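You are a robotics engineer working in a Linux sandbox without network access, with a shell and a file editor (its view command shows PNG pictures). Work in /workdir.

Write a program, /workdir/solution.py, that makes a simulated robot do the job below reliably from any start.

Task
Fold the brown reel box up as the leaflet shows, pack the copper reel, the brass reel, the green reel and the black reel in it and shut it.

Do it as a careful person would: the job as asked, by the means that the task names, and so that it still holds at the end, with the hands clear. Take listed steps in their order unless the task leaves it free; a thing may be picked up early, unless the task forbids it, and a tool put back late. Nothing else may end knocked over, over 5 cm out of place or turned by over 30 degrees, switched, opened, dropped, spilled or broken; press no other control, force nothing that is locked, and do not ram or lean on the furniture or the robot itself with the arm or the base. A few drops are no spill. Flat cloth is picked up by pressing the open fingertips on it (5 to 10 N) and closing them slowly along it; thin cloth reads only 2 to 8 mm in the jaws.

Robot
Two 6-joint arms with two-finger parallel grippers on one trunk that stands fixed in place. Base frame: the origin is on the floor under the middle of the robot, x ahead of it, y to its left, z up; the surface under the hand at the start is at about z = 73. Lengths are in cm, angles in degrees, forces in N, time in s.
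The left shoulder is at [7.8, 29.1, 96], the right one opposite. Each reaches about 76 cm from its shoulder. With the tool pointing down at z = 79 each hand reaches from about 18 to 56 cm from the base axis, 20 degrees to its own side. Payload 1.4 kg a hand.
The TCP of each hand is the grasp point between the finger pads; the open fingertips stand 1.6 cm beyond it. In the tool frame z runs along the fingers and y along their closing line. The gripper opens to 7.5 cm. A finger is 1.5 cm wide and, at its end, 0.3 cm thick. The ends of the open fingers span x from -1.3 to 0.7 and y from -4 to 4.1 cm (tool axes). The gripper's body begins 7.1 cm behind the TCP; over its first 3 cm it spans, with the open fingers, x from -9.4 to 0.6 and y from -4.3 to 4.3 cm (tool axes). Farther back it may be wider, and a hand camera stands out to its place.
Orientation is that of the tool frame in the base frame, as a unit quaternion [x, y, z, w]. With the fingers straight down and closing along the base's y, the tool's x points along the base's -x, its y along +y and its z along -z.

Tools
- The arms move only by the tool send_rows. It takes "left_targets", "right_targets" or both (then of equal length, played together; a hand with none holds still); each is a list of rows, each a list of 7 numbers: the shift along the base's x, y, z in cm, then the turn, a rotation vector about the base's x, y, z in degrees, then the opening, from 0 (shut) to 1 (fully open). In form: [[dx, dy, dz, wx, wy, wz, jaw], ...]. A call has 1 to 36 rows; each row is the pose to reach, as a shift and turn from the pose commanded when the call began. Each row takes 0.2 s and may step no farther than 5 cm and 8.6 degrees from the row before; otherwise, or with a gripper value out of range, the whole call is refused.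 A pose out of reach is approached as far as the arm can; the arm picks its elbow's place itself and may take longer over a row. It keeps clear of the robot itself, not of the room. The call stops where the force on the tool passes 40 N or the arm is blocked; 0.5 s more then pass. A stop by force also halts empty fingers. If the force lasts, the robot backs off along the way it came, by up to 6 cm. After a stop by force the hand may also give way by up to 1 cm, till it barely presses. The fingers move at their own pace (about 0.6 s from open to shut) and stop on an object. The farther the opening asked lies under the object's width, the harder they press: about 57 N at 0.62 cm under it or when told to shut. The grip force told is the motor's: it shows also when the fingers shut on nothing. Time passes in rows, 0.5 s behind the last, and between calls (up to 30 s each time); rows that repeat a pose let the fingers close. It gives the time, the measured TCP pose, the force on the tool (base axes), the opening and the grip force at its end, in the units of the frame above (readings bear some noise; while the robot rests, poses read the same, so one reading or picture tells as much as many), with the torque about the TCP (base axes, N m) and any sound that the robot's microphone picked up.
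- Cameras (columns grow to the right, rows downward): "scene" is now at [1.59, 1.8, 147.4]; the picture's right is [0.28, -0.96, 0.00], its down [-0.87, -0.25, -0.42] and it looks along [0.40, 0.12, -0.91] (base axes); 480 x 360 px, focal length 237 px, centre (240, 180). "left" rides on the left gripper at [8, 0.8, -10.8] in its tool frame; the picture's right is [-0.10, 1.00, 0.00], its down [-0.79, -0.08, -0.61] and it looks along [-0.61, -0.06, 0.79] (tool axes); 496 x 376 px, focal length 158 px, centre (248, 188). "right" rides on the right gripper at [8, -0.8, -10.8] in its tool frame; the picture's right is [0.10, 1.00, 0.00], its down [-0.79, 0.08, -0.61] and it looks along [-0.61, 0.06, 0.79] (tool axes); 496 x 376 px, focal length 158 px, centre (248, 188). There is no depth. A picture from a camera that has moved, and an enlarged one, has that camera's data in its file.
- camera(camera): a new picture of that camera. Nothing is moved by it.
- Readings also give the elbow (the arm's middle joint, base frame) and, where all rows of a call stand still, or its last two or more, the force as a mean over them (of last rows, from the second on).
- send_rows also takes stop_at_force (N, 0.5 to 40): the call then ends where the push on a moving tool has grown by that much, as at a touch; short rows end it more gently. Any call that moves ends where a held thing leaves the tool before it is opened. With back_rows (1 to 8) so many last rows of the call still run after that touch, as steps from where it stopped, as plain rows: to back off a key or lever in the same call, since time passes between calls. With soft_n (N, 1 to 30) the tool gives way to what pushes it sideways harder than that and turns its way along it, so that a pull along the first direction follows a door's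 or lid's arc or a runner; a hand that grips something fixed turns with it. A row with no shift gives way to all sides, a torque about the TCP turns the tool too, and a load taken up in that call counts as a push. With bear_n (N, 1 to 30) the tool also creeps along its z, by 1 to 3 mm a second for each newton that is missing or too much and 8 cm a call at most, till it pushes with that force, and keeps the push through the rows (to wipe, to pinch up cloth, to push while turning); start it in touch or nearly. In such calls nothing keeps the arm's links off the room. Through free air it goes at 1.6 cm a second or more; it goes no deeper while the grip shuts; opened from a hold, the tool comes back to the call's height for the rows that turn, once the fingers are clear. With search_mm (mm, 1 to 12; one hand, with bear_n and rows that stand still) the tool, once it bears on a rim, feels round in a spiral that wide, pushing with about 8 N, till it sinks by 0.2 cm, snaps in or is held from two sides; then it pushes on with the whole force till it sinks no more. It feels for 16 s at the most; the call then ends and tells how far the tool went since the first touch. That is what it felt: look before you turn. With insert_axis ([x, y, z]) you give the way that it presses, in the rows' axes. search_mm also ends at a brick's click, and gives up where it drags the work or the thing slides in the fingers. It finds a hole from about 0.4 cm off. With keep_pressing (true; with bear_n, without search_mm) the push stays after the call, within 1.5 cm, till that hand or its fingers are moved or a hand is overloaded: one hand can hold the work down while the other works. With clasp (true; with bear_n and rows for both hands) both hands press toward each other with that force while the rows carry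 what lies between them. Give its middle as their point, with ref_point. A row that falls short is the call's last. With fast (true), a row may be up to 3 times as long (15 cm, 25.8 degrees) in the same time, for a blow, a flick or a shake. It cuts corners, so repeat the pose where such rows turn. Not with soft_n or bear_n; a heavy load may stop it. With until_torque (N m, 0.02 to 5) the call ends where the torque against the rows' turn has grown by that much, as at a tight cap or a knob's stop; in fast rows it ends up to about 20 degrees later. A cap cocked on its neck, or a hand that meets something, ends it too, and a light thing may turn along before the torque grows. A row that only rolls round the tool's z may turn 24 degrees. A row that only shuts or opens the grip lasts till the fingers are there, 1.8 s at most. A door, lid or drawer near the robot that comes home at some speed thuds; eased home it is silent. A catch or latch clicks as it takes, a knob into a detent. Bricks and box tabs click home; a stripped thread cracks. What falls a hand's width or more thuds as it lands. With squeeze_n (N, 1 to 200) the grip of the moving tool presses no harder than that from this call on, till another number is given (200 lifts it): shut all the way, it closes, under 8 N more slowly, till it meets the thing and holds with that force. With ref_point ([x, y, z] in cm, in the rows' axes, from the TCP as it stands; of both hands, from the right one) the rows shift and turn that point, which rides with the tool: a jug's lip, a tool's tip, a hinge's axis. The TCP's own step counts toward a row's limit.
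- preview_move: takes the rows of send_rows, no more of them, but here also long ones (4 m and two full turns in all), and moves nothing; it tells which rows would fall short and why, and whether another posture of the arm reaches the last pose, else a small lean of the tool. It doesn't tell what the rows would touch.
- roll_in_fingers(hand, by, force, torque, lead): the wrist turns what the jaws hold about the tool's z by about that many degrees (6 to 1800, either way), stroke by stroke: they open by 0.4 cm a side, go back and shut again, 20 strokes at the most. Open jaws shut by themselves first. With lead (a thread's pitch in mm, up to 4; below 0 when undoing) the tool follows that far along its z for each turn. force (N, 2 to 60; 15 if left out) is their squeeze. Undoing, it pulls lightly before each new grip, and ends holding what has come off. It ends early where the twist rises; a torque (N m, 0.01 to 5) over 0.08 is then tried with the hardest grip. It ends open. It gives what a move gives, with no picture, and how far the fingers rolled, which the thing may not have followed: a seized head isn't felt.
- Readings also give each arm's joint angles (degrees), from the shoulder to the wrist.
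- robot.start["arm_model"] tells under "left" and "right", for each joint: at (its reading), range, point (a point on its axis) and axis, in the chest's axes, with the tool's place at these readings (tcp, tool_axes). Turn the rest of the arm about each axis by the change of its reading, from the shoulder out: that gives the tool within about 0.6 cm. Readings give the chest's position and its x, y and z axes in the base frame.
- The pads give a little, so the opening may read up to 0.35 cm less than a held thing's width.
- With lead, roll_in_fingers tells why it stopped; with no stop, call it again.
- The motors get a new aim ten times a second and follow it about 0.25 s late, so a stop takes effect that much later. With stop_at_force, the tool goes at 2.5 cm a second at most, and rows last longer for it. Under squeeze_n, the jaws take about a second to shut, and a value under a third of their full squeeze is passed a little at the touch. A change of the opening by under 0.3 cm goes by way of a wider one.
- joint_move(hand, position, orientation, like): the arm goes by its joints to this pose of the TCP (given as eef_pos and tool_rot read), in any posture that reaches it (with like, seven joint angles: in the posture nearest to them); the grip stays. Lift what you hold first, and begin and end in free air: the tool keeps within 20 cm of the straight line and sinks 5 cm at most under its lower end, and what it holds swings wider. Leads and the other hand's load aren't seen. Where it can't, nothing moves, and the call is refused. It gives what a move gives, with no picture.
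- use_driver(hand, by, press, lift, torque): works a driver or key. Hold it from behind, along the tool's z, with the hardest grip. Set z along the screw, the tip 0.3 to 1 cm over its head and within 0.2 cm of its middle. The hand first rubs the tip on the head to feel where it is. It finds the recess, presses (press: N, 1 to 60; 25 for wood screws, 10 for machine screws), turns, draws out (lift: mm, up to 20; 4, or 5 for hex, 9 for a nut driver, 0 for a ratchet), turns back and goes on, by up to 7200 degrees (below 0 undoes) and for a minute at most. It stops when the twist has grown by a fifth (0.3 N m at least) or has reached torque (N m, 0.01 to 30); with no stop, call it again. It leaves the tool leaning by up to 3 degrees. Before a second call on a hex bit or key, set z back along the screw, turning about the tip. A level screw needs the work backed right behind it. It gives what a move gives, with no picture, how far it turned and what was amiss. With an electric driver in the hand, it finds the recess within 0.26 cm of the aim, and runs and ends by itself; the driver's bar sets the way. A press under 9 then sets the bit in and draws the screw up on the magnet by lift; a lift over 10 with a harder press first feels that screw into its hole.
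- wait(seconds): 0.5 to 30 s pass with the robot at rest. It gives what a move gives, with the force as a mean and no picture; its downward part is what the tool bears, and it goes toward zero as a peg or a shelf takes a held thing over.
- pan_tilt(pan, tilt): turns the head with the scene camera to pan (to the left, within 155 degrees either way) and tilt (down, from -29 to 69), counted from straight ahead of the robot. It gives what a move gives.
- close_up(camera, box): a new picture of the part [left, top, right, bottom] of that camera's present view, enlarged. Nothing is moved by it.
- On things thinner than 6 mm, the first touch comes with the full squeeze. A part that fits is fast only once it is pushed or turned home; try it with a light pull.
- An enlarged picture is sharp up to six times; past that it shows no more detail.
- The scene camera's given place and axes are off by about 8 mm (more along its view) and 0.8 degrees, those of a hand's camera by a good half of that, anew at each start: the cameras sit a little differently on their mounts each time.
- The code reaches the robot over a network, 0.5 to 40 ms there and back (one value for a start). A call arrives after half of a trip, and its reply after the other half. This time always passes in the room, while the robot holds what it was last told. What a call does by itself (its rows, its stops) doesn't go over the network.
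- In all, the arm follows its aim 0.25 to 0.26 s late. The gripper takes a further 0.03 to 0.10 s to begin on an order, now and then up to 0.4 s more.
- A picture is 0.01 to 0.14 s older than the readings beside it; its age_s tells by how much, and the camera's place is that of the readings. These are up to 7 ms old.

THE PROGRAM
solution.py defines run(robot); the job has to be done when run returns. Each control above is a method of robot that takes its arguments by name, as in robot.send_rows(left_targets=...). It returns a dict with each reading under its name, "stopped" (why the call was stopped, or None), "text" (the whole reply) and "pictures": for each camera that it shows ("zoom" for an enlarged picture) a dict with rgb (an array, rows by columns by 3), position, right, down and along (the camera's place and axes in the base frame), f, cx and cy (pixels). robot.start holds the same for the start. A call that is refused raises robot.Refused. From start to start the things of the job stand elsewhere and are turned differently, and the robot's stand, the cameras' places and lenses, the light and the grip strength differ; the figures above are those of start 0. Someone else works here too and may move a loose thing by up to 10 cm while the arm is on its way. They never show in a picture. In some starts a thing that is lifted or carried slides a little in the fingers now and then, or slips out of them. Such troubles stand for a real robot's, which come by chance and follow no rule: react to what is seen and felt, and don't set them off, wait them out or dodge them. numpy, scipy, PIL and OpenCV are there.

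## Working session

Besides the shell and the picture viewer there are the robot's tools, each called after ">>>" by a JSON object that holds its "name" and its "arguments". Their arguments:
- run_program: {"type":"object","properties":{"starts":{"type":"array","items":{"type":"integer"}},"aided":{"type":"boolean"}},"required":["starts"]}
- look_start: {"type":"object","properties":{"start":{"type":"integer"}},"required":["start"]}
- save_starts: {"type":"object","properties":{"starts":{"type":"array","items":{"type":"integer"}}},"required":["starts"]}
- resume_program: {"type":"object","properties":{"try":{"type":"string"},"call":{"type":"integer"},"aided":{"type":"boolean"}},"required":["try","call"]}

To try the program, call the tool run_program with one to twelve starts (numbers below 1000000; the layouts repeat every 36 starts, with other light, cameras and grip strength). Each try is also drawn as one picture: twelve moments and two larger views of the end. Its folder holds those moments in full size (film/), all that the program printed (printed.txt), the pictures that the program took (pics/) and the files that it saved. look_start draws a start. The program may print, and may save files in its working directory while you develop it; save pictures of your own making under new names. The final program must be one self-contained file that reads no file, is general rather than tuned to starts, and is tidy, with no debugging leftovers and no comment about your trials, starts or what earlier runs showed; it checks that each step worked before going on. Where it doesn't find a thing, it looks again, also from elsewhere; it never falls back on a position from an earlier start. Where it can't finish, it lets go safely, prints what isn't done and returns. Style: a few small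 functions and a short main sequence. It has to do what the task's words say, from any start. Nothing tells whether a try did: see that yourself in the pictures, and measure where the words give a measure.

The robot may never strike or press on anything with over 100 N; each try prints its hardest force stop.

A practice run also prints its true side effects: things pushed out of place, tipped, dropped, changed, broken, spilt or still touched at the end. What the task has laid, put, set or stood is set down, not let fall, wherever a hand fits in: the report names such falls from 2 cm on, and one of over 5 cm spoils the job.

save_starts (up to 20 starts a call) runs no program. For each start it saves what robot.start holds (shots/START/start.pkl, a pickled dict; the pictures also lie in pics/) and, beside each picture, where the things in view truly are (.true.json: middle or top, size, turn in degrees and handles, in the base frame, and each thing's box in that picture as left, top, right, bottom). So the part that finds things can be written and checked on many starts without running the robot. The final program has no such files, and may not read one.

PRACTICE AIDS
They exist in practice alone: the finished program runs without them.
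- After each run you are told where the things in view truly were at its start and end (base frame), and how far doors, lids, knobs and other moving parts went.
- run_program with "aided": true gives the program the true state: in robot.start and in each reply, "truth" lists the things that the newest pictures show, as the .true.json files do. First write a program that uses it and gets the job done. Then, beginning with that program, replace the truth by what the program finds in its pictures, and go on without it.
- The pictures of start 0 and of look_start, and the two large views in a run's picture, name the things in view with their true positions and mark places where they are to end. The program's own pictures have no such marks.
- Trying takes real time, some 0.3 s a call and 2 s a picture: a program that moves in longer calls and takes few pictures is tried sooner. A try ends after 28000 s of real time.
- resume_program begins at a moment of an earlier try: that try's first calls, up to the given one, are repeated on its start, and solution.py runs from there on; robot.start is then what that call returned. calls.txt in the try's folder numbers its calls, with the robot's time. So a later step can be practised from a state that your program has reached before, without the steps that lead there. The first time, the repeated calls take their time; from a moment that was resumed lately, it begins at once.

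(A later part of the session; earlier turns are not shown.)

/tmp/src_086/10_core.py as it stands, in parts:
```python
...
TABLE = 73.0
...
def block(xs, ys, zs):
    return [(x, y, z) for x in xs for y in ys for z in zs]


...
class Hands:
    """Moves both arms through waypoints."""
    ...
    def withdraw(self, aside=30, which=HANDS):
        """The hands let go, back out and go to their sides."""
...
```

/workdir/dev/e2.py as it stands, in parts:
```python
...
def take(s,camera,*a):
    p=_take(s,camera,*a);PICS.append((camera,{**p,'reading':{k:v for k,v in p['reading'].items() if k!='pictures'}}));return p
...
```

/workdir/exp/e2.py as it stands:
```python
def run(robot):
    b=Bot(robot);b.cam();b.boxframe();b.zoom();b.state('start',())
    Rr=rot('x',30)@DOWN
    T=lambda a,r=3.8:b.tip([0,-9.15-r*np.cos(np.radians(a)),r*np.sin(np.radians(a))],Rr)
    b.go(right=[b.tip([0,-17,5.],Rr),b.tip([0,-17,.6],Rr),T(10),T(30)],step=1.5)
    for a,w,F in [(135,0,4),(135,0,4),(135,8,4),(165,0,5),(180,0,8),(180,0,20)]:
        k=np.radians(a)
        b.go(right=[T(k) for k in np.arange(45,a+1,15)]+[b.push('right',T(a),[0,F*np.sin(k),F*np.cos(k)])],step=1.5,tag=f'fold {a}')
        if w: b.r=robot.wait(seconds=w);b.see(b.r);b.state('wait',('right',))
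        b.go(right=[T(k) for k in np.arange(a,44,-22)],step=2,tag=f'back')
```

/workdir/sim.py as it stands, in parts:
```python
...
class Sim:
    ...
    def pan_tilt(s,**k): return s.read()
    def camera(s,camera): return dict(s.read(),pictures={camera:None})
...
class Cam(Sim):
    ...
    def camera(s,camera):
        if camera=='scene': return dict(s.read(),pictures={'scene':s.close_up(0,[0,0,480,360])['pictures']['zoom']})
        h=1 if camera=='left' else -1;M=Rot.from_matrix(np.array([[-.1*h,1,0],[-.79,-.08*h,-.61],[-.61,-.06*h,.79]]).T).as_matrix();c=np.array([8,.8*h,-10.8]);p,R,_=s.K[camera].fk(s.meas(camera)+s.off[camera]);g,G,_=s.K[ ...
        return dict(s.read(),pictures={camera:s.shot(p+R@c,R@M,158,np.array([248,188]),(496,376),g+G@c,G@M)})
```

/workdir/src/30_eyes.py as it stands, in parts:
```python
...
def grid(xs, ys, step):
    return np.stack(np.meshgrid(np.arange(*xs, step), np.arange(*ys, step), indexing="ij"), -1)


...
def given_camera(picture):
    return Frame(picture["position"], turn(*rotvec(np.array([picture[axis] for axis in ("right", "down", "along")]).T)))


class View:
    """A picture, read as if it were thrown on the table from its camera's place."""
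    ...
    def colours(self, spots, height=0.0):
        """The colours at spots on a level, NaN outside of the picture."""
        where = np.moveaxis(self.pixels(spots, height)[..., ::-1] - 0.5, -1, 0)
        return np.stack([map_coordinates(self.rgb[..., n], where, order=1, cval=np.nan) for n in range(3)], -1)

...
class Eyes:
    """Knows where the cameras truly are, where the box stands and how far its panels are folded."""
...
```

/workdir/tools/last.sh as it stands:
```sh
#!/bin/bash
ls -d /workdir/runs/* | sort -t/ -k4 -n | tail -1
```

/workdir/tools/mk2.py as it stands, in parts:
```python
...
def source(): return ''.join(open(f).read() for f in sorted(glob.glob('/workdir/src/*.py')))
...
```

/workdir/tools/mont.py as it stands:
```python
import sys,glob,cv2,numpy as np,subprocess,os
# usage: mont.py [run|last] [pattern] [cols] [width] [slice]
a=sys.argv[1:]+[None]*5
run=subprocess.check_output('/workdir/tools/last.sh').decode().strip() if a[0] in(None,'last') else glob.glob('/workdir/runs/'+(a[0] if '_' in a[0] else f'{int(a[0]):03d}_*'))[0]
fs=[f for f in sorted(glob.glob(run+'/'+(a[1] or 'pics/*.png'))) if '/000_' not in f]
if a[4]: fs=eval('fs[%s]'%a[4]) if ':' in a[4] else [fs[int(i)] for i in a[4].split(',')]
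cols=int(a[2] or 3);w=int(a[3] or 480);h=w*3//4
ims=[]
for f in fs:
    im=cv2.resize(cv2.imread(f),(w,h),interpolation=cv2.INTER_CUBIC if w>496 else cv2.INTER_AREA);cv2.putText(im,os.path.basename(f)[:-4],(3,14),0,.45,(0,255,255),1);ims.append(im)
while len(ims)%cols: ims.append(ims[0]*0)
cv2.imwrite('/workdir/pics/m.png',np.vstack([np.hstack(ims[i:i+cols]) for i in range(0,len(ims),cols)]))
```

View /workdir/pics/m.png

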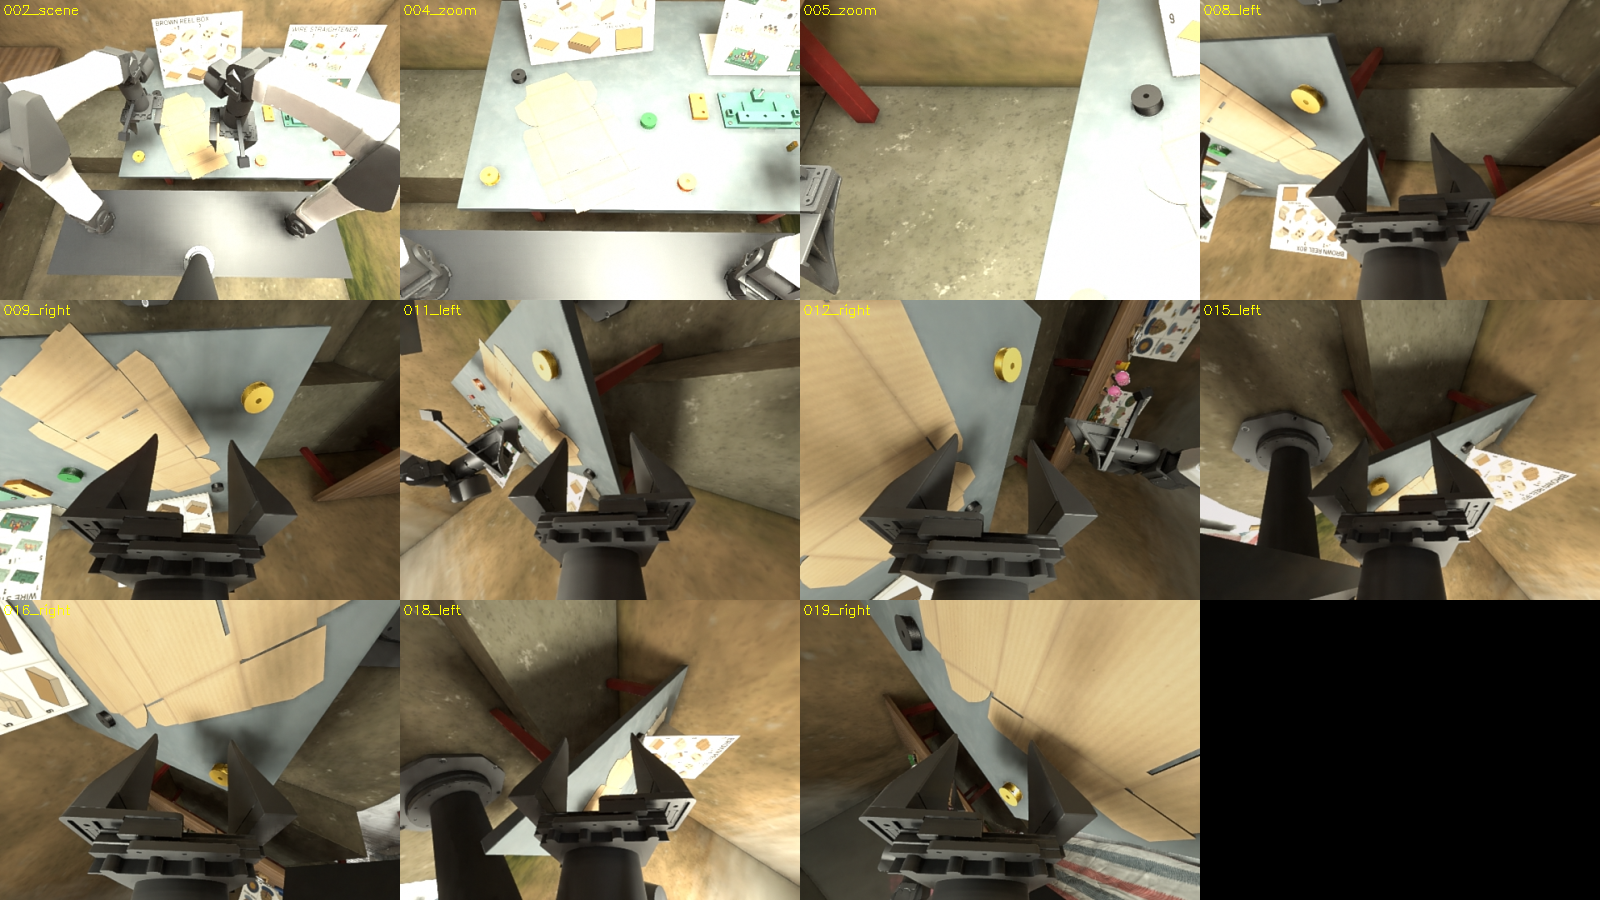

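```bash
cd /workdir && cat > loc/q1.py <<'E'
import sys,json,glob,os;sys.path.insert(0,'/workdir/tools');import mk2
exec(mk2.source());np.set_printoptions(precision=2,suppress=True,linewidth=200)
def load(f): p=json.load(open(f[:-3]+'json'));p['rgb']=cv2.imread(f)[...,::-1];return p
seen=set();R=[]
for d in sorted(glob.glob('/workdir/runs/0[4-9]*')):
    st=d.split('_')[-1]
    if st in seen or int(d[14:17])<48 or not all(os.path.exists(d+'/pics/'+n) for n in('004_zoom.png','005_zoom.png','008_left.png')): continue
    seen.add(st);o=[]
    for n in('002_scene','004_zoom','005_zoom'):
        p=load(d+'/pics/'+n+'.png');g=p['rgb'].astype(float)
        v=View(p,given_camera(p));c=v.colours(grid((30,60),(-15,15),1))
        o+=[g.mean(),np.median(g),np.nanmean(c[...,0]>250)*100]
    R.append((o[5],st,np.array(o).round()))
for r in sorted(R,key=lambda r:-r[0])[:16]+sorted(R,key=lambda r:r[2][3])[:5]: print(r[1],r[2])
print(len(R))
E
python3 loc/q1.py; cat runs/092_start405/pics/004_zoom.json; head -8 runs/092_start405/calls.txt | cut -c1-200
```

```text
start405 [165. 159.  64. 195. 223.  96. 171. 166.   3.]
start379 [128. 117.   0. 153. 153.  67. 170. 163.  41.]
start85 [119. 108.   3. 141. 140.  30. 155. 150.   2.]
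start103 [114. 101.   0. 143. 138.  25. 156. 148.  18.]
start49 [115.  99.   6. 142. 145.  19. 170. 168.  21.]
start70 [111.  98.   0. 137. 138.   7. 153. 150.   0.]
start38 [117. 100.   0. 138. 140.   5. 174. 169.   4.]
start9 [103.  88.   0. 133. 140.   3. 150. 154.   0.]
start40 [109.  95.   0. 129. 122.   1. 134. 128.   0.]
start47 [110.  97.   0. 135. 132.   0. 149. 141.   0.]
start57 [115. 106.   0. 127. 127.   0. 139. 132.   0.]
start371 [119. 113.   0. 132. 130.   0. 159. 155.   4.]
start0 [106.  92.   0. 110. 103.   0. 123. 116.   0.]
start12 [105.  91.   0. 126. 131.   0. 136. 142.   0.]
start20 [ 99.  86.   0. 112. 109.   0. 126. 120.   0.]
start29 [ 84.  71.   0. 100.  98.   0. 113. 108.   0.]
start33 [ 85.  74.   0.  93.  91.   0. 108. 109.   0.]
start104 [ 94.  84.   0.  94.  90.   0. 103.  96.   0.]
start42 [ 93.  79.   0.  97.  90.   0. 101.  97.   0.]
start94 [ 85.  73.   0.  98.  95.   0. 106. 100.   0.]
start29 [ 84.  71.   0. 100.  98.   0. 113. 108.   0.]
81
{"position": [1.92, -0.0, 147.45], "right": [0.0002, -1.0, 0.0], "down": [-0.9059, -0.0002, -0.4236], "along": [0.4236, 0.0001, -0.9059], "f": 349.2, "cx": 226.3, "cy": 198.6, "age_s": 0.04}1 1.1 s pan_tilt
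2 1.1 s camera
3 4.3 s send_rows
4 4.3 s close_up
5 5.2 s close_up
6 9.2 s send_rows
7 9.2 s camera
8 9.2 s camera
```

```bash
cd /workdir && cat src/40_place.py src/60_main.py src/20_blank.py
```

```text
# ---------------------------------------------------------------- the reels

HAND_POINTS = np.vstack([(np.linspace(FINGER_SHAPE[:4], FINGER_SHAPE[4:], 8).reshape(-1, 3) + [0, 3.6, 0]) * [1, side, 1]
                         for side in (1, -1)] + HAND_PARTS)
PLACES = {"copper": (-2.1, -4.2), "brass": (2.6, 4.2), "green": (2.6, -1.2), "black": (-2.1, 1.1)}
PACKING_LEAN, HANDY = 22, 54  # the lean with which reels go into the box, and how far ahead the hands reach with it


def on_reel(spot, yaw, lean, height=0.0, gap=0.0, pace=4.5):
    """The fingers on a reel, with the hand leaning toward its camera."""
    return on_table(*spot, yaw).key([lean / 70 - 0.3, 0, 0.8 + lean / 150 + height], tool(0, -lean), gap, pace=pace)


def grip_at(hands, hand, spot, lean, obstacles):
    """The yaw and the lean with which the hand reaches a reel at the spot and keeps clear of the obstacles, or None."""
    for yaw in sorted(-hand * np.arange(150, -46, -15), key=abs):
        key = on_reel(spot, yaw, lean)
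        pose = Frame(key[TIP], tool(*key[TURN])) @ Frame([0, 0, -1.6])
        if distance([PLATE, *obstacles], pose.point(HAND_POINTS)).min() > 0.8 and all(
                hands.arms[hand].reaches(Frame([0, 0, height]) @ pose) for height in (6, 0)):
            return yaw, lean


def obstacles_for(eyes, name):
    ring = np.vstack([np.insert(RING * REEL_RADIUS, 2, height, axis=1) for height in (0, REEL_HEIGHT)])
    return [on_table(*spot).point(ring) for other, spot in eyes.reels.items() if other != name] + [
        solid for solid in box_solids(eyes.box, eyes.folds) if solid[:, 2].max() > TABLE + 1]


def find_reel(hands, eyes, name):
    """Looks for a reel from the head, then from the hands. Gives the hand on its side."""
    eyes.survey()
    for x, y in ((32, 32), (34, 16), (50, 16), (52, 32)):
        if name not in eyes.reels:
            hands.move_both({hand: [WORLD.key([x, y * hand, 20], tool(0, 25 - x), 7.5)] for hand in HANDS})
            seen = sorted(reel for hand in HANDS for reel in eyes.look(hand).reels(SURVEY))
            eyes.reels.update({other: spot for _, other, spot in seen if other == name})
    require(name in eyes.reels, f"the {name} reel is not to be seen")
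    return LEFT if eyes.reels[name][1] > (eyes.box @ MIDDLE).origin[1] else RIGHT


def pick_reel(hands, eyes, hand, name, grip):
    """Goes over the reel, looks whether it still lies there, and takes it."""
    spot = eyes.reels[name]
    hands.move(hand, on_reel([spot[0], hand * max(spot[1] * hand, 24)], *grip, 9, 7.2), on_reel(spot, *grip, 6, 7.2))
    seen = [(np.linalg.norm(place - spot), place) for _, other, place in eyes.look(hand).reels(spot + RING * 11)
            if other == name or np.linalg.norm(place - spot) < 1.5]
    moved, place = min(seen, default=(0, spot))
    require(moved < 1.5, "the reel has been moved")
    spot = (spot + place) / 2
    hands.move(hand, on_reel(spot, *grip, 2.5, 7.2), *[on_reel(spot, *grip, 0, gap, 0.8) for gap in (7.2, 7.2, 5.5, 4.5, 0, 0)],
               squeeze_n=200)
    require(hands.holds(hand, 2 * REEL_RADIUS), "the reel is not in the jaws")
    hands.move(hand, on_reel(spot, *grip, 3.2, pace=1.5))


def put_reel(hands, hand, spot, grip, floor):
    """Lowers the reel till it stands, and lets go."""
    hands.move(hand, on_reel(spot, *grip, floor + 2.5, pace=2), on_reel(spot, *grip, floor - 0.2, pace=0.7))
    require(hands.holds(hand, 2 * REEL_RADIUS), "the reel has slipped")
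    hands.move(hand, *[on_reel(spot, *grip, floor + height, 2 * REEL_RADIUS + 0.7, 1.5) for height in (0, 0, 0, 0, 7)])
    hands.anchor(hand)


def set_aside(hands, eyes, name, zone, farthest):
    """Puts a reel on a bare spot nearby that lies outside of the zone and no farther ahead than given."""
    hand, spots = find_reel(hands, eyes, name), grid((20, 76), (-46, 44), 0.5)
    obstacles, off_box = obstacles_for(eyes, name), distance(box_solids(eyes.box, eyes.folds), spots)
    room = np.minimum(eyes.table.bare(spots, (off_box > 1) & (off_box < 8)), distance(zone, spots)) - REEL_RADIUS
    free = (room > 0.8) & (spots[..., 0] > 26) & (spots[..., 0] < farthest) & (spots[..., 1] * hand > 0)
    cost = np.linalg.norm(spots - eyes.reels[name], axis=-1) - 8 * np.minimum(room, 2.5) + 15 * (spots[..., 0] > HANDY)
    for lean in (PACKING_LEAN, 35, 48, 0, -20):
        grip = grip_at(hands, hand, eyes.reels[name], lean, obstacles)
        for goal in spots[free][cost[free].argsort()][:600:30] if grip else ():
            release = grip_at(hands, hand, goal, lean, obstacles)
            if release:
                pick_reel(hands, eyes, hand, name, grip)
                hands.move(hand, on_reel(goal, *release, 3.2, pace=3))
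                return put_reel(hands, hand, goal, release, 0)
    raise Missed(f"the {name} reel is out of reach, or there is no room for it")


def in_box(eyes, name):
    return name in eyes.reels and distance(box_solids(eyes.box, eyes.folds)[:1], eyes.reels[name]) < -1.5


def carry_in(hands, eyes, hand, name, grip):
    """Takes a reel to its place in the box, low over the table for most of the way."""
    pick_reel(hands, eyes, hand, name, grip)
    u, v, _ = eyes.box.local([*eyes.reels[name], TABLE])
    out, beside, place = eyes.box.point([(u, hand * max(v * hand, 17), 0), (0, 18 * hand, 0), (*PLACES[name], 0)])[:, :2]
    level = heading(eyes.box), PACKING_LEAN
    hands.move(hand, on_reel(out, *grip, 3.2, pace=3), on_reel(beside, *level, 3.5, pace=3),
               on_reel(beside + (place - beside) / 5, *level, 7, pace=2), on_reel(place, *level, 7, pace=3))
    put_reel(hands, hand, place, level, CARD)


def pack_reel(hands, eyes, name):
    """Goes on till the reel is seen in the box; one that lies awkwardly is first put where it is handy."""
    for _ in range(4):
        hand = find_reel(hands, eyes, name)
        eyes.locate()
        if in_box(eyes, name):
            return
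        grip = grip_at(hands, hand, eyes.reels[name], PACKING_LEAN, obstacles_for(eyes, name))
        if grip:
            carry_in(hands, eyes, hand, name, grip)
        else:
            set_aside(hands, eyes, name, [eyes.box.point(block((-12, 25), (-12.5, 12.5), [0]))], HANDY)
    raise Missed("the reel is not to be seen in the box")


# ---------------------------------------------------------------- the working place

ELBOW_ROOM = np.array([block((-12, 25), (-16, 16), [0]), block((15, 21), (-18.5, 18.5), [0])])


def slide_way(box, goal, share):
    return blend(box @ MIDDLE, goal @ MIDDLE, share) @ MIDDLE.inverse()


def slide_box(hands, box, goal, apart):
    """Both hands press their fingertips on the card and slide it to the goal; what they trail by is made up."""
    across = turn(z=-heading(slide_way(box, goal, 0.5))) @ [0, apart, 0]

    def at(hand, share, height, down=0.0, pull=0.0, pace=4.5):
        spot, later = (slide_way(box, goal, share + more).point(across * hand + [0, 0, height]) for more in (0, 0.01))
        push = pull * (later - spot) / np.linalg.norm(later - spot) - [0, 0, down]
        return Frame(spot).key([0, 0, 0], tool(0, min(34 - spot[0], 0), (20 - apart) * hand), push=push, pace=pace)

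    hands.move_both({hand: [at(hand, 0, 8), at(hand, 0, 1.3), at(hand, 0, CARD, 3, pace=0.35), at(hand, 0, CARD, 9),
                            *[at(hand, share, CARD, 9, 4.5, 1.5) for share in np.linspace(0, 1, 5)]] for hand in HANDS})
    for _ in range(2):
        trail = {hand: at(hand, 1, CARD)[:2] - hands.tip(hand)[:2] for hand in HANDS}
        hands.move_both({hand: [arm.key + np.pad(trail[hand], (0, 10))] for hand, arm in hands.arms.items()})
    hands.move_both({hand: [at(hand, 1, CARD, 6), at(hand, 1, CARD), at(hand, 1, 8)] for hand in HANDS})


def place_box(hands, eyes, slack=0):
    """Brings the box straight before the robot, where both hands reach it; reels in its way are set aside first."""
    goal = on_table(33.5, eyes.lane)
    for _ in range(12):
        box = eyes.locate()
        zone = [*goal.point(ELBOW_ROOM)] + [solid for share in np.linspace(0.1, 1, 19)
                                            for solid in box_solids(slide_way(box, goal, share), eyes.folds)]
        in_the_way = [name for name, spot in eyes.reels.items() if distance(zone, spot) < REEL_RADIUS + 0.5 - 2 * slack]
        if in_the_way:
            set_aside(hands, eyes, in_the_way[0], zone, 70)
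            eyes.survey()
        elif all(abs(np.r_[heading(box), box.origin - goal.origin]) / (1 + slack / 2) < [5, 0.7, 1.7, 1]):
            return box
        else:
            eyes.box = slide_way(box, goal, min(1, 45 / abs(heading(box))))
            slide_box(hands, box, eyes.box, 5 if any(eyes.folds.values()) else 11.7)
            hands.withdraw()
    raise Missed("the box does not slide into place")


# ---------------------------------------------------------------- the job

STEPS = [("find the blank", measure),
         *[(f"fold the {name} side up", partial(fold_side, hand=hand)) for hand, name in HANDS.items()],
         *[(f"fold the {name} ears in", partial(fold_ears, hand=hand)) for hand, name in HANDS.items()],
         ("fold the front wall over the ears", fold_front),
         ("lock the front wall's tabs", lock_front),
         ("raise the back wall and fold the flap", fold_flap),
         *[(f"fold the {name} wing", partial(fold_wing, hand=hand)) for hand, name in HANDS.items()],
         ("stand the lid up", stand_lid),
         *[(f"pack the {name} reel", partial(pack_reel, name=name)) for name in PLACES],
         ("shut the lid", shut_lid)]


def attempt(hands, eyes, what, step):
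    """Tries a step a few times; after each miss both hands let go. Tells whether it worked."""
    for _ in range(5):
        try:
            step(hands, eyes)
            return True
        except Missed as trouble:
            print(f"Could not {what}: {trouble}.")
            hands.retreat()
    return False


def run(robot):
    hands = Hands(robot)
    eyes = Eyes(hands)
    for index, (what, step) in enumerate(STEPS):
        if not attempt(hands, eyes, what, step):
            print("Not done:", "; ".join(what for what, _ in STEPS[index:]))
            return
    print("The box is folded, packed and shut.")


# ---------------------------------------------------------------- the blank

CARD, DOUBLE_WALL = 0.3, 0.9
SIDE, EAR, WALL = 9.15, 6.32, 5.1
FRONT, TOP, INNER, FRONT_EDGE = -6.67, -11.78, -12.45, -17.3
BACK, LID, FLAP, FLAP_EDGE, WING = 6.64, 11.76, 24.05, 28.45, 8.7
MIDDLE = Frame([(FRONT_EDGE + FLAP_EDGE) / 2, 0, 0])


def strip(near, far, half, far_half=None):
    return [(near, -half), (near, half), (far, far_half or half), (far, -(far_half or half))]


def make_panels():
    """Each panel's parent, a point on its crease, the crease's axis and its outline in the flat blank."""
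    panels = {"floor": (None, (BACK, 0), (0, 1), strip(FRONT, BACK, SIDE)),
              "front": ("floor", (FRONT, 0), (0, 1), strip(FRONT, TOP, 9.2)),
              "top": ("front", (TOP, 0), (0, 1), strip(TOP, INNER, 8.8)),
              "inner": ("top", (INNER, 0), (0, 1), strip(INNER, FRONT_EDGE, 8.8, 8.5)),
              "back": ("floor", (BACK, 0), (0, -1), strip(BACK, LID, SIDE)),
              "lid": ("back", (LID, 0), (0, -1), strip(LID, FLAP, WING)),
              "flap": ("lid", (FLAP, 0), (0, -1), strip(FLAP, FLAP_EDGE, 8.2, 7))}
    side = np.array([(-EAR, SIDE), (EAR, SIDE), (EAR, SIDE + WALL), (-EAR, SIDE + WALL)])
    ear = np.array([(EAR, 9.5), (EAR, 14), (10.3, 14), (12.25, 12.97), (12.25, 9.5)])
    wing = np.array([(23.5, WING), (12.45, WING), (12.65, 9.6), (13.15, 10.3), (13.95, 11.05), (15.5, 12.1),
                     (17.3, 12.97), (21.8, 12.97)])
    for hand in HANDS:
        panels["side", hand] = ("floor", (0, SIDE * hand), (hand, 0), side * [1, hand])
        panels["wing", hand] = ("lid", (LID, WING * hand), (hand, 0), wing * [1, hand])
        for end in (-1, 1):
            panels["ear", hand, end] = (("side", hand), (EAR * end, 0), (0, -end), ear * [end, hand])
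    return panels


PANELS = make_panels()


def panel_frame(box, name, folds):
    """The frame that carries the flat blank's coordinates along with a panel."""
    parent, pivot, axis, _ = PANELS[name]
    base = panel_frame(box, parent, folds) if parent else box
    return base.hinged(np.r_[pivot, CARD / 2], turn(*np.multiply(axis, folds.get(name, 0))))


def box_solids(box, folds):
    return [panel_frame(box, name, folds).point([(*corner, z) for corner in outline for z in (0, CARD)])
            for name, (*_, outline) in PANELS.items()]
```

```bash
cd /workdir && cat dev/e2.py; cat tools/mk2.py; cat > dev/e3.py <<'E'
def run(robot):
    hands=Hands(robot);eyes=Eyes(hands);hands.withdraw(50)
    for xs,ys in [((16,76),(-50,44)),((20,70),(-10,25)),((25,65),(-30,25)),((25,50),(-20,20)),((25,45),(-25,0)),((25,35),(-10,10)),((20,40),(15,35))]:
        p=eyes.take("scene",np.array(block(xs,ys,[TABLE])));print(xs,ys,p['rgb'].mean())
    robot.camera(camera="scene")
    robot.pan_tilt(pan=0,tilt=50);robot.camera(camera="scene")
    robot.pan_tilt(pan=-30,tilt=50);robot.camera(camera="scene")
E
python3 tools/mk2.py e3
```

```text
_sight=sight;_fit=View.fit;FITS=[];PICS=[]
def fit(s,*a): r=_fit(s,*a);FITS.append(r);return r
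View.fit=fit
def sight(eyes,camera,picture):
    r=_sight(eyes,camera,picture);log('  sight',camera,'%.2f'%FITS[-1][2],FITS[-1][0],eyes.box.origin[:2],'%.0f'%heading(eyes.box));return r
_take=Eyes.take
def take(s,camera,*a):
    p=_take(s,camera,*a);PICS.append((camera,{**p,'reading':{k:v for k,v in p['reading'].items() if k!='pictures'}}));return p
Eyes.take=take
def run(robot):
    print(steps(robot,last=1,tries=1),steps.misses)
    pickle.dump(dict(start={k:v for k,v in robot.start.items() if k!='pictures'},pics=PICS,T=steps.spy.T),open('measure.pkl','wb'))
# usage: mk2.py eN [run stage]  -> solution.py = src/* + harness + dev/eN.py (state of that stage embedded)
import sys,glob,pickle
def source(): return ''.join(open(f).read() for f in sorted(glob.glob('/workdir/src/*.py')))
def load(run):
    f=open(glob.glob(f'/workdir/runs/{run if "_" in run else "%03d_*"%int(run)}')[0]+'/data.pkl','rb');D=[]
    while True:
        try: D.append(pickle.load(f))
        except EOFError: return D
if __name__=='__main__':
    st=''
    if len(sys.argv)>2: d=[d for d in load(sys.argv[2]) if d['name']==sys.argv[3]][-1];st=d['state'];print('resume at call',d['n'])
    open('/workdir/solution.py','w').write(source()+(open('/workdir/dev/harness.py').read()+open('/workdir/dev/lid.py').read()+f'STATE={st!r}\n'+open(f'/workdir/dev/{sys.argv[1]}.py').read() if len(sys.argv)>1 else ''))
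```

>>> {"name": "run_program", "arguments": {"starts": [405], "aided": true}}

```text
start 405: the program ran to its end; ended at 7 s after 15 calls; force stops 0; side effects: none; picture: runs/093_start405/film.png
truly, at the start (base frame, cm): brown reel box middle [43.2, 2.5, 73.1], turned -65.0 degrees; copper reel middle [32.5, -26.4, 74.0], turned -74.0 degrees; brown reel box inside top [43.4, 2.5, 73.3], turned -65.0 degrees; brass reel middle [33.9, 27.1, 74.0], turned -16.0 degrees; green reel middle [52.4, -17.7, 74.0], turned 27.0 degrees; black reel middle [69.5, 23.3, 74.0], turned -130.0 degrees; brown reel box left side middle [38.3, 13.1, 73.1], turned to 0.0 degrees (shut 90.0, open 0.0); brown reel box left front ear middle [29.9, 9.2, 73.1], turned to -0.0 degrees (shut 90.0, open 0.0); brown reel box left back ear middle [46.7, 16.9, 73.1], turned to 0.0 degrees (shut 90.0, open 0.0); brown reel box inner wall middle [29.6, -3.8, 73.1], turned to -0.0 degrees (shut 90.0, open 0.0); brown reel box wall top middle [32.2, -2.6, 73.1], turned to -0.0 degrees (shut 90.0, open 0.0); brown reel box front wall middle [34.8, -1.4, 73.1], turned to -0.0 degrees (shut 90.0, open 0.0); brown reel box left lid wing middle [55.4, 19.7, 73.1], turned to 0.0 degrees (shut 90.0, open 0.0); brown reel box back wall middle [51.6, 6.3, 73.1], turned to -0.0 degrees (shut 90.0, open 0.0); brown reel box right front ear middle [39.7, -12.0, 73.1], turned to -0.0 degrees (shut 90.0, open 0.0); brown reel box lid middle [59.5, 10.0, 73.1], turned to -0.0 degrees (shut 90.0, open 0.0)
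truly, at the end (base frame, cm): brown reel box middle [43.2, 2.5, 73.1], turned -65.0 degrees; copper reel middle [32.5, -26.4, 74.0], turned -74.0 degrees; brown reel box inside top [43.4, 2.5, 73.3], turned -65.0 degrees; brass reel middle [33.9, 27.1, 74.0], turned -16.0 degrees; green reel middle [52.4, -17.7, 74.0], turned 27.0 degrees; black reel middle [69.5, 23.3, 74.0], turned -130.0 degrees; clamp bar middle [36.5, -62.0, 73.6], turned 0.0 degrees; wire guide middle [43.5, -57.5, 74.8], turned -90.0 degrees; steel thumb nut middle [36.5, -70.5, 73.7], turned -90.0 degrees; axle pin middle [44.4, -69.5, 76.3], turned -90.0 degrees; pin rack middle [52.0, -69.5, 74.3], turned -90.0 degrees; grooved roller middle [43.0, -77.5, 73.7], turned -90.0 degrees; slide block middle [58.0, -33.5, 73.8], turned 0.0 degrees; grooved roller middle [51.6, -77.5, 73.7], turned -90.0 degrees; grooved roller middle [47.3, -84.1, 73.7], turned -90.0 degrees; brown reel box left back ear middle [46.7, 16.9, 73.1], turned to 0.0 degrees (shut 90.0, open 0.0)
truly, parts that move: brown reel box left side turns from 90 (shut) to 0 (open) degrees: 0 at the start, 0 to 0 on the way, 0 at the end; brown reel box left front ear turns from 90 (shut) to 0 (open) degrees: -0 at the start, -0 to -0 on the way, -0 at the end; brown reel box left back ear turns from 90 (shut) to 0 (open) degrees: 0 at the start, 0 to 0 on the way, 0 at the end; brown reel box inner wall turns from 90 (shut) to 0 (open) degrees: -0 at the start, -0 to -0 on the way, -0 at the end; brown reel box wall top turns from 90 (shut) to 0 (open) degrees: -0 at the start, -0 to -0 on the way, -0 at the end; brown reel box front wall turns from 90 (shut) to 0 (open) degrees: -0 at the start, -0 to -0 on the way, -0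 at the end; brown reel box left lid wing turns from 90 (shut) to 0 (open) degrees: 0 at the start, 0 to 0 on the way, 0 at the end; brown reel box back wall turns from 90 (shut) to 0 (open) degrees: -0 at the start, -0 to -0 on the way, -0 at the end
(16, 76) (-50, 44) 194.91230709876544
(20, 70) (-10, 25) 201.78566743827162
(25, 65) (-30, 25) 207.1833738425926
(25, 50) (-20, 20) 209.5502739197531
(25, 45) (-25, 0) 226.59726658950618
(25, 35) (-10, 10) 202.98250964506173
(20, 40) (15, 35) 168.25542245370372
```

```bash
cd /workdir && python3 tools/mont.py 093_start405 'pics/0*[me].png' 4 400 0:12
```

```text
(no output)
```

View /workdir/pics/m.png

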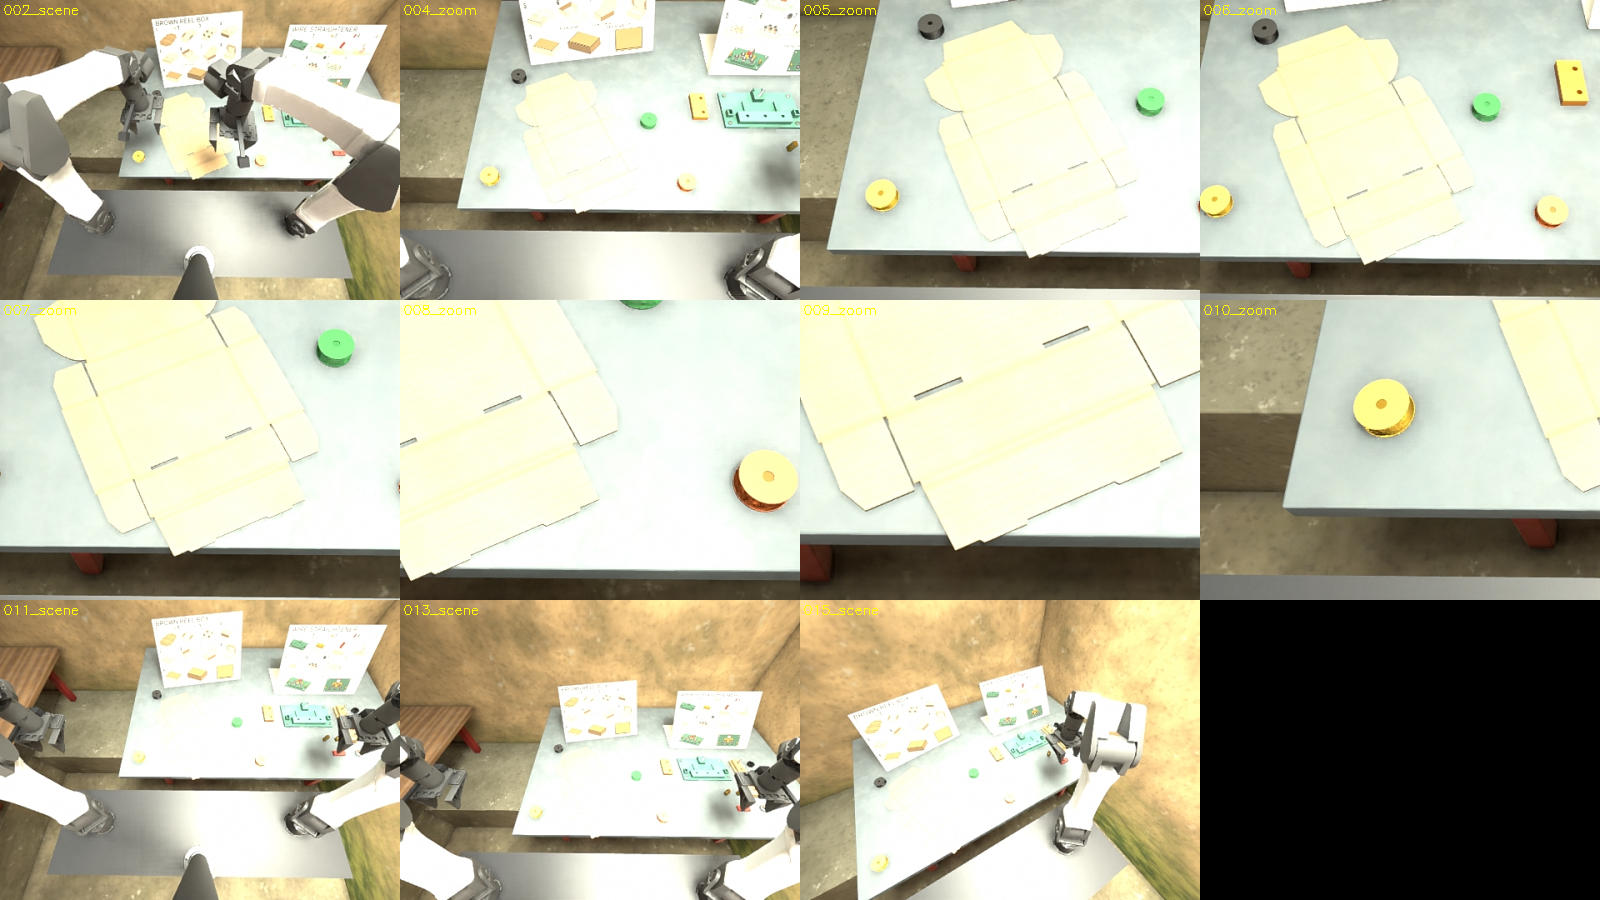

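>>> {"name": "save_starts", "arguments": {"starts": [1000,1001,1002,1003,1004,1005,1006,1007,1008,1009,1010,1011,1012,1013,1014,1015,1016,1017,1018,1019]}}

```text
shots/1000: start.pkl, pics/000_scene.true.json, pics/000_right.true.json, pics/000_left.true.json
shots/1001: start.pkl, pics/000_scene.true.json, pics/000_right.true.json, pics/000_left.true.json
shots/1002: start.pkl, pics/000_scene.true.json, pics/000_right.true.json, pics/000_left.true.json
shots/1003: start.pkl, pics/000_scene.true.json, pics/000_right.true.json, pics/000_left.true.json
shots/1004: start.pkl, pics/000_scene.true.json, pics/000_right.true.json, pics/000_left.true.json
shots/1005: start.pkl, pics/000_scene.true.json, pics/000_right.true.json, pics/000_left.true.json
shots/1006: start.pkl, pics/000_scene.true.json, pics/000_right.true.json, pics/000_left.true.json
shots/1007: start.pkl, pics/000_scene.true.json, pics/000_right.true.json, pics/000_left.true.json
shots/1008: start.pkl, pics/000_scene.true.json, pics/000_right.true.json, pics/000_left.true.json
shots/1009: start.pkl, pics/000_scene.true.json, pics/000_right.true.json, pics/000_left.true.json
shots/1010: start.pkl, pics/000_scene.true.json, pics/000_right.true.json, pics/000_left.true.json
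shots/1011: start.pkl, pics/000_scene.true.json, pics/000_right.true.json, pics/000_left.true.json
shots/1012: start.pkl, pics/000_scene.true.json, pics/000_right.true.json, pics/000_left.true.json
shots/1013: start.pkl, pics/000_scene.true.json, pics/000_right.true.json, pics/000_left.true.json
shots/1014: start.pkl, pics/000_scene.true.json, pics/000_right.true.json, pics/000_left.true.json
shots/1015: start.pkl, pics/000_scene.true.json, pics/000_right.true.json, pics/000_left.true.json
shots/1016: start.pkl, pics/000_scene.true.json, pics/000_right.true.json, pics/000_left.true.json
shots/1017: start.pkl, pics/000_scene.true.json, pics/000_right.true.json, pics/000_left.true.json
shots/1018: start.pkl, pics/000_scene.true.json, pics/000_right.true.json, pics/000_left.true.json
shots/1019: start.pkl, pics/000_scene.true.json, pics/000_right.true.json, pics/000_left.true.json
```

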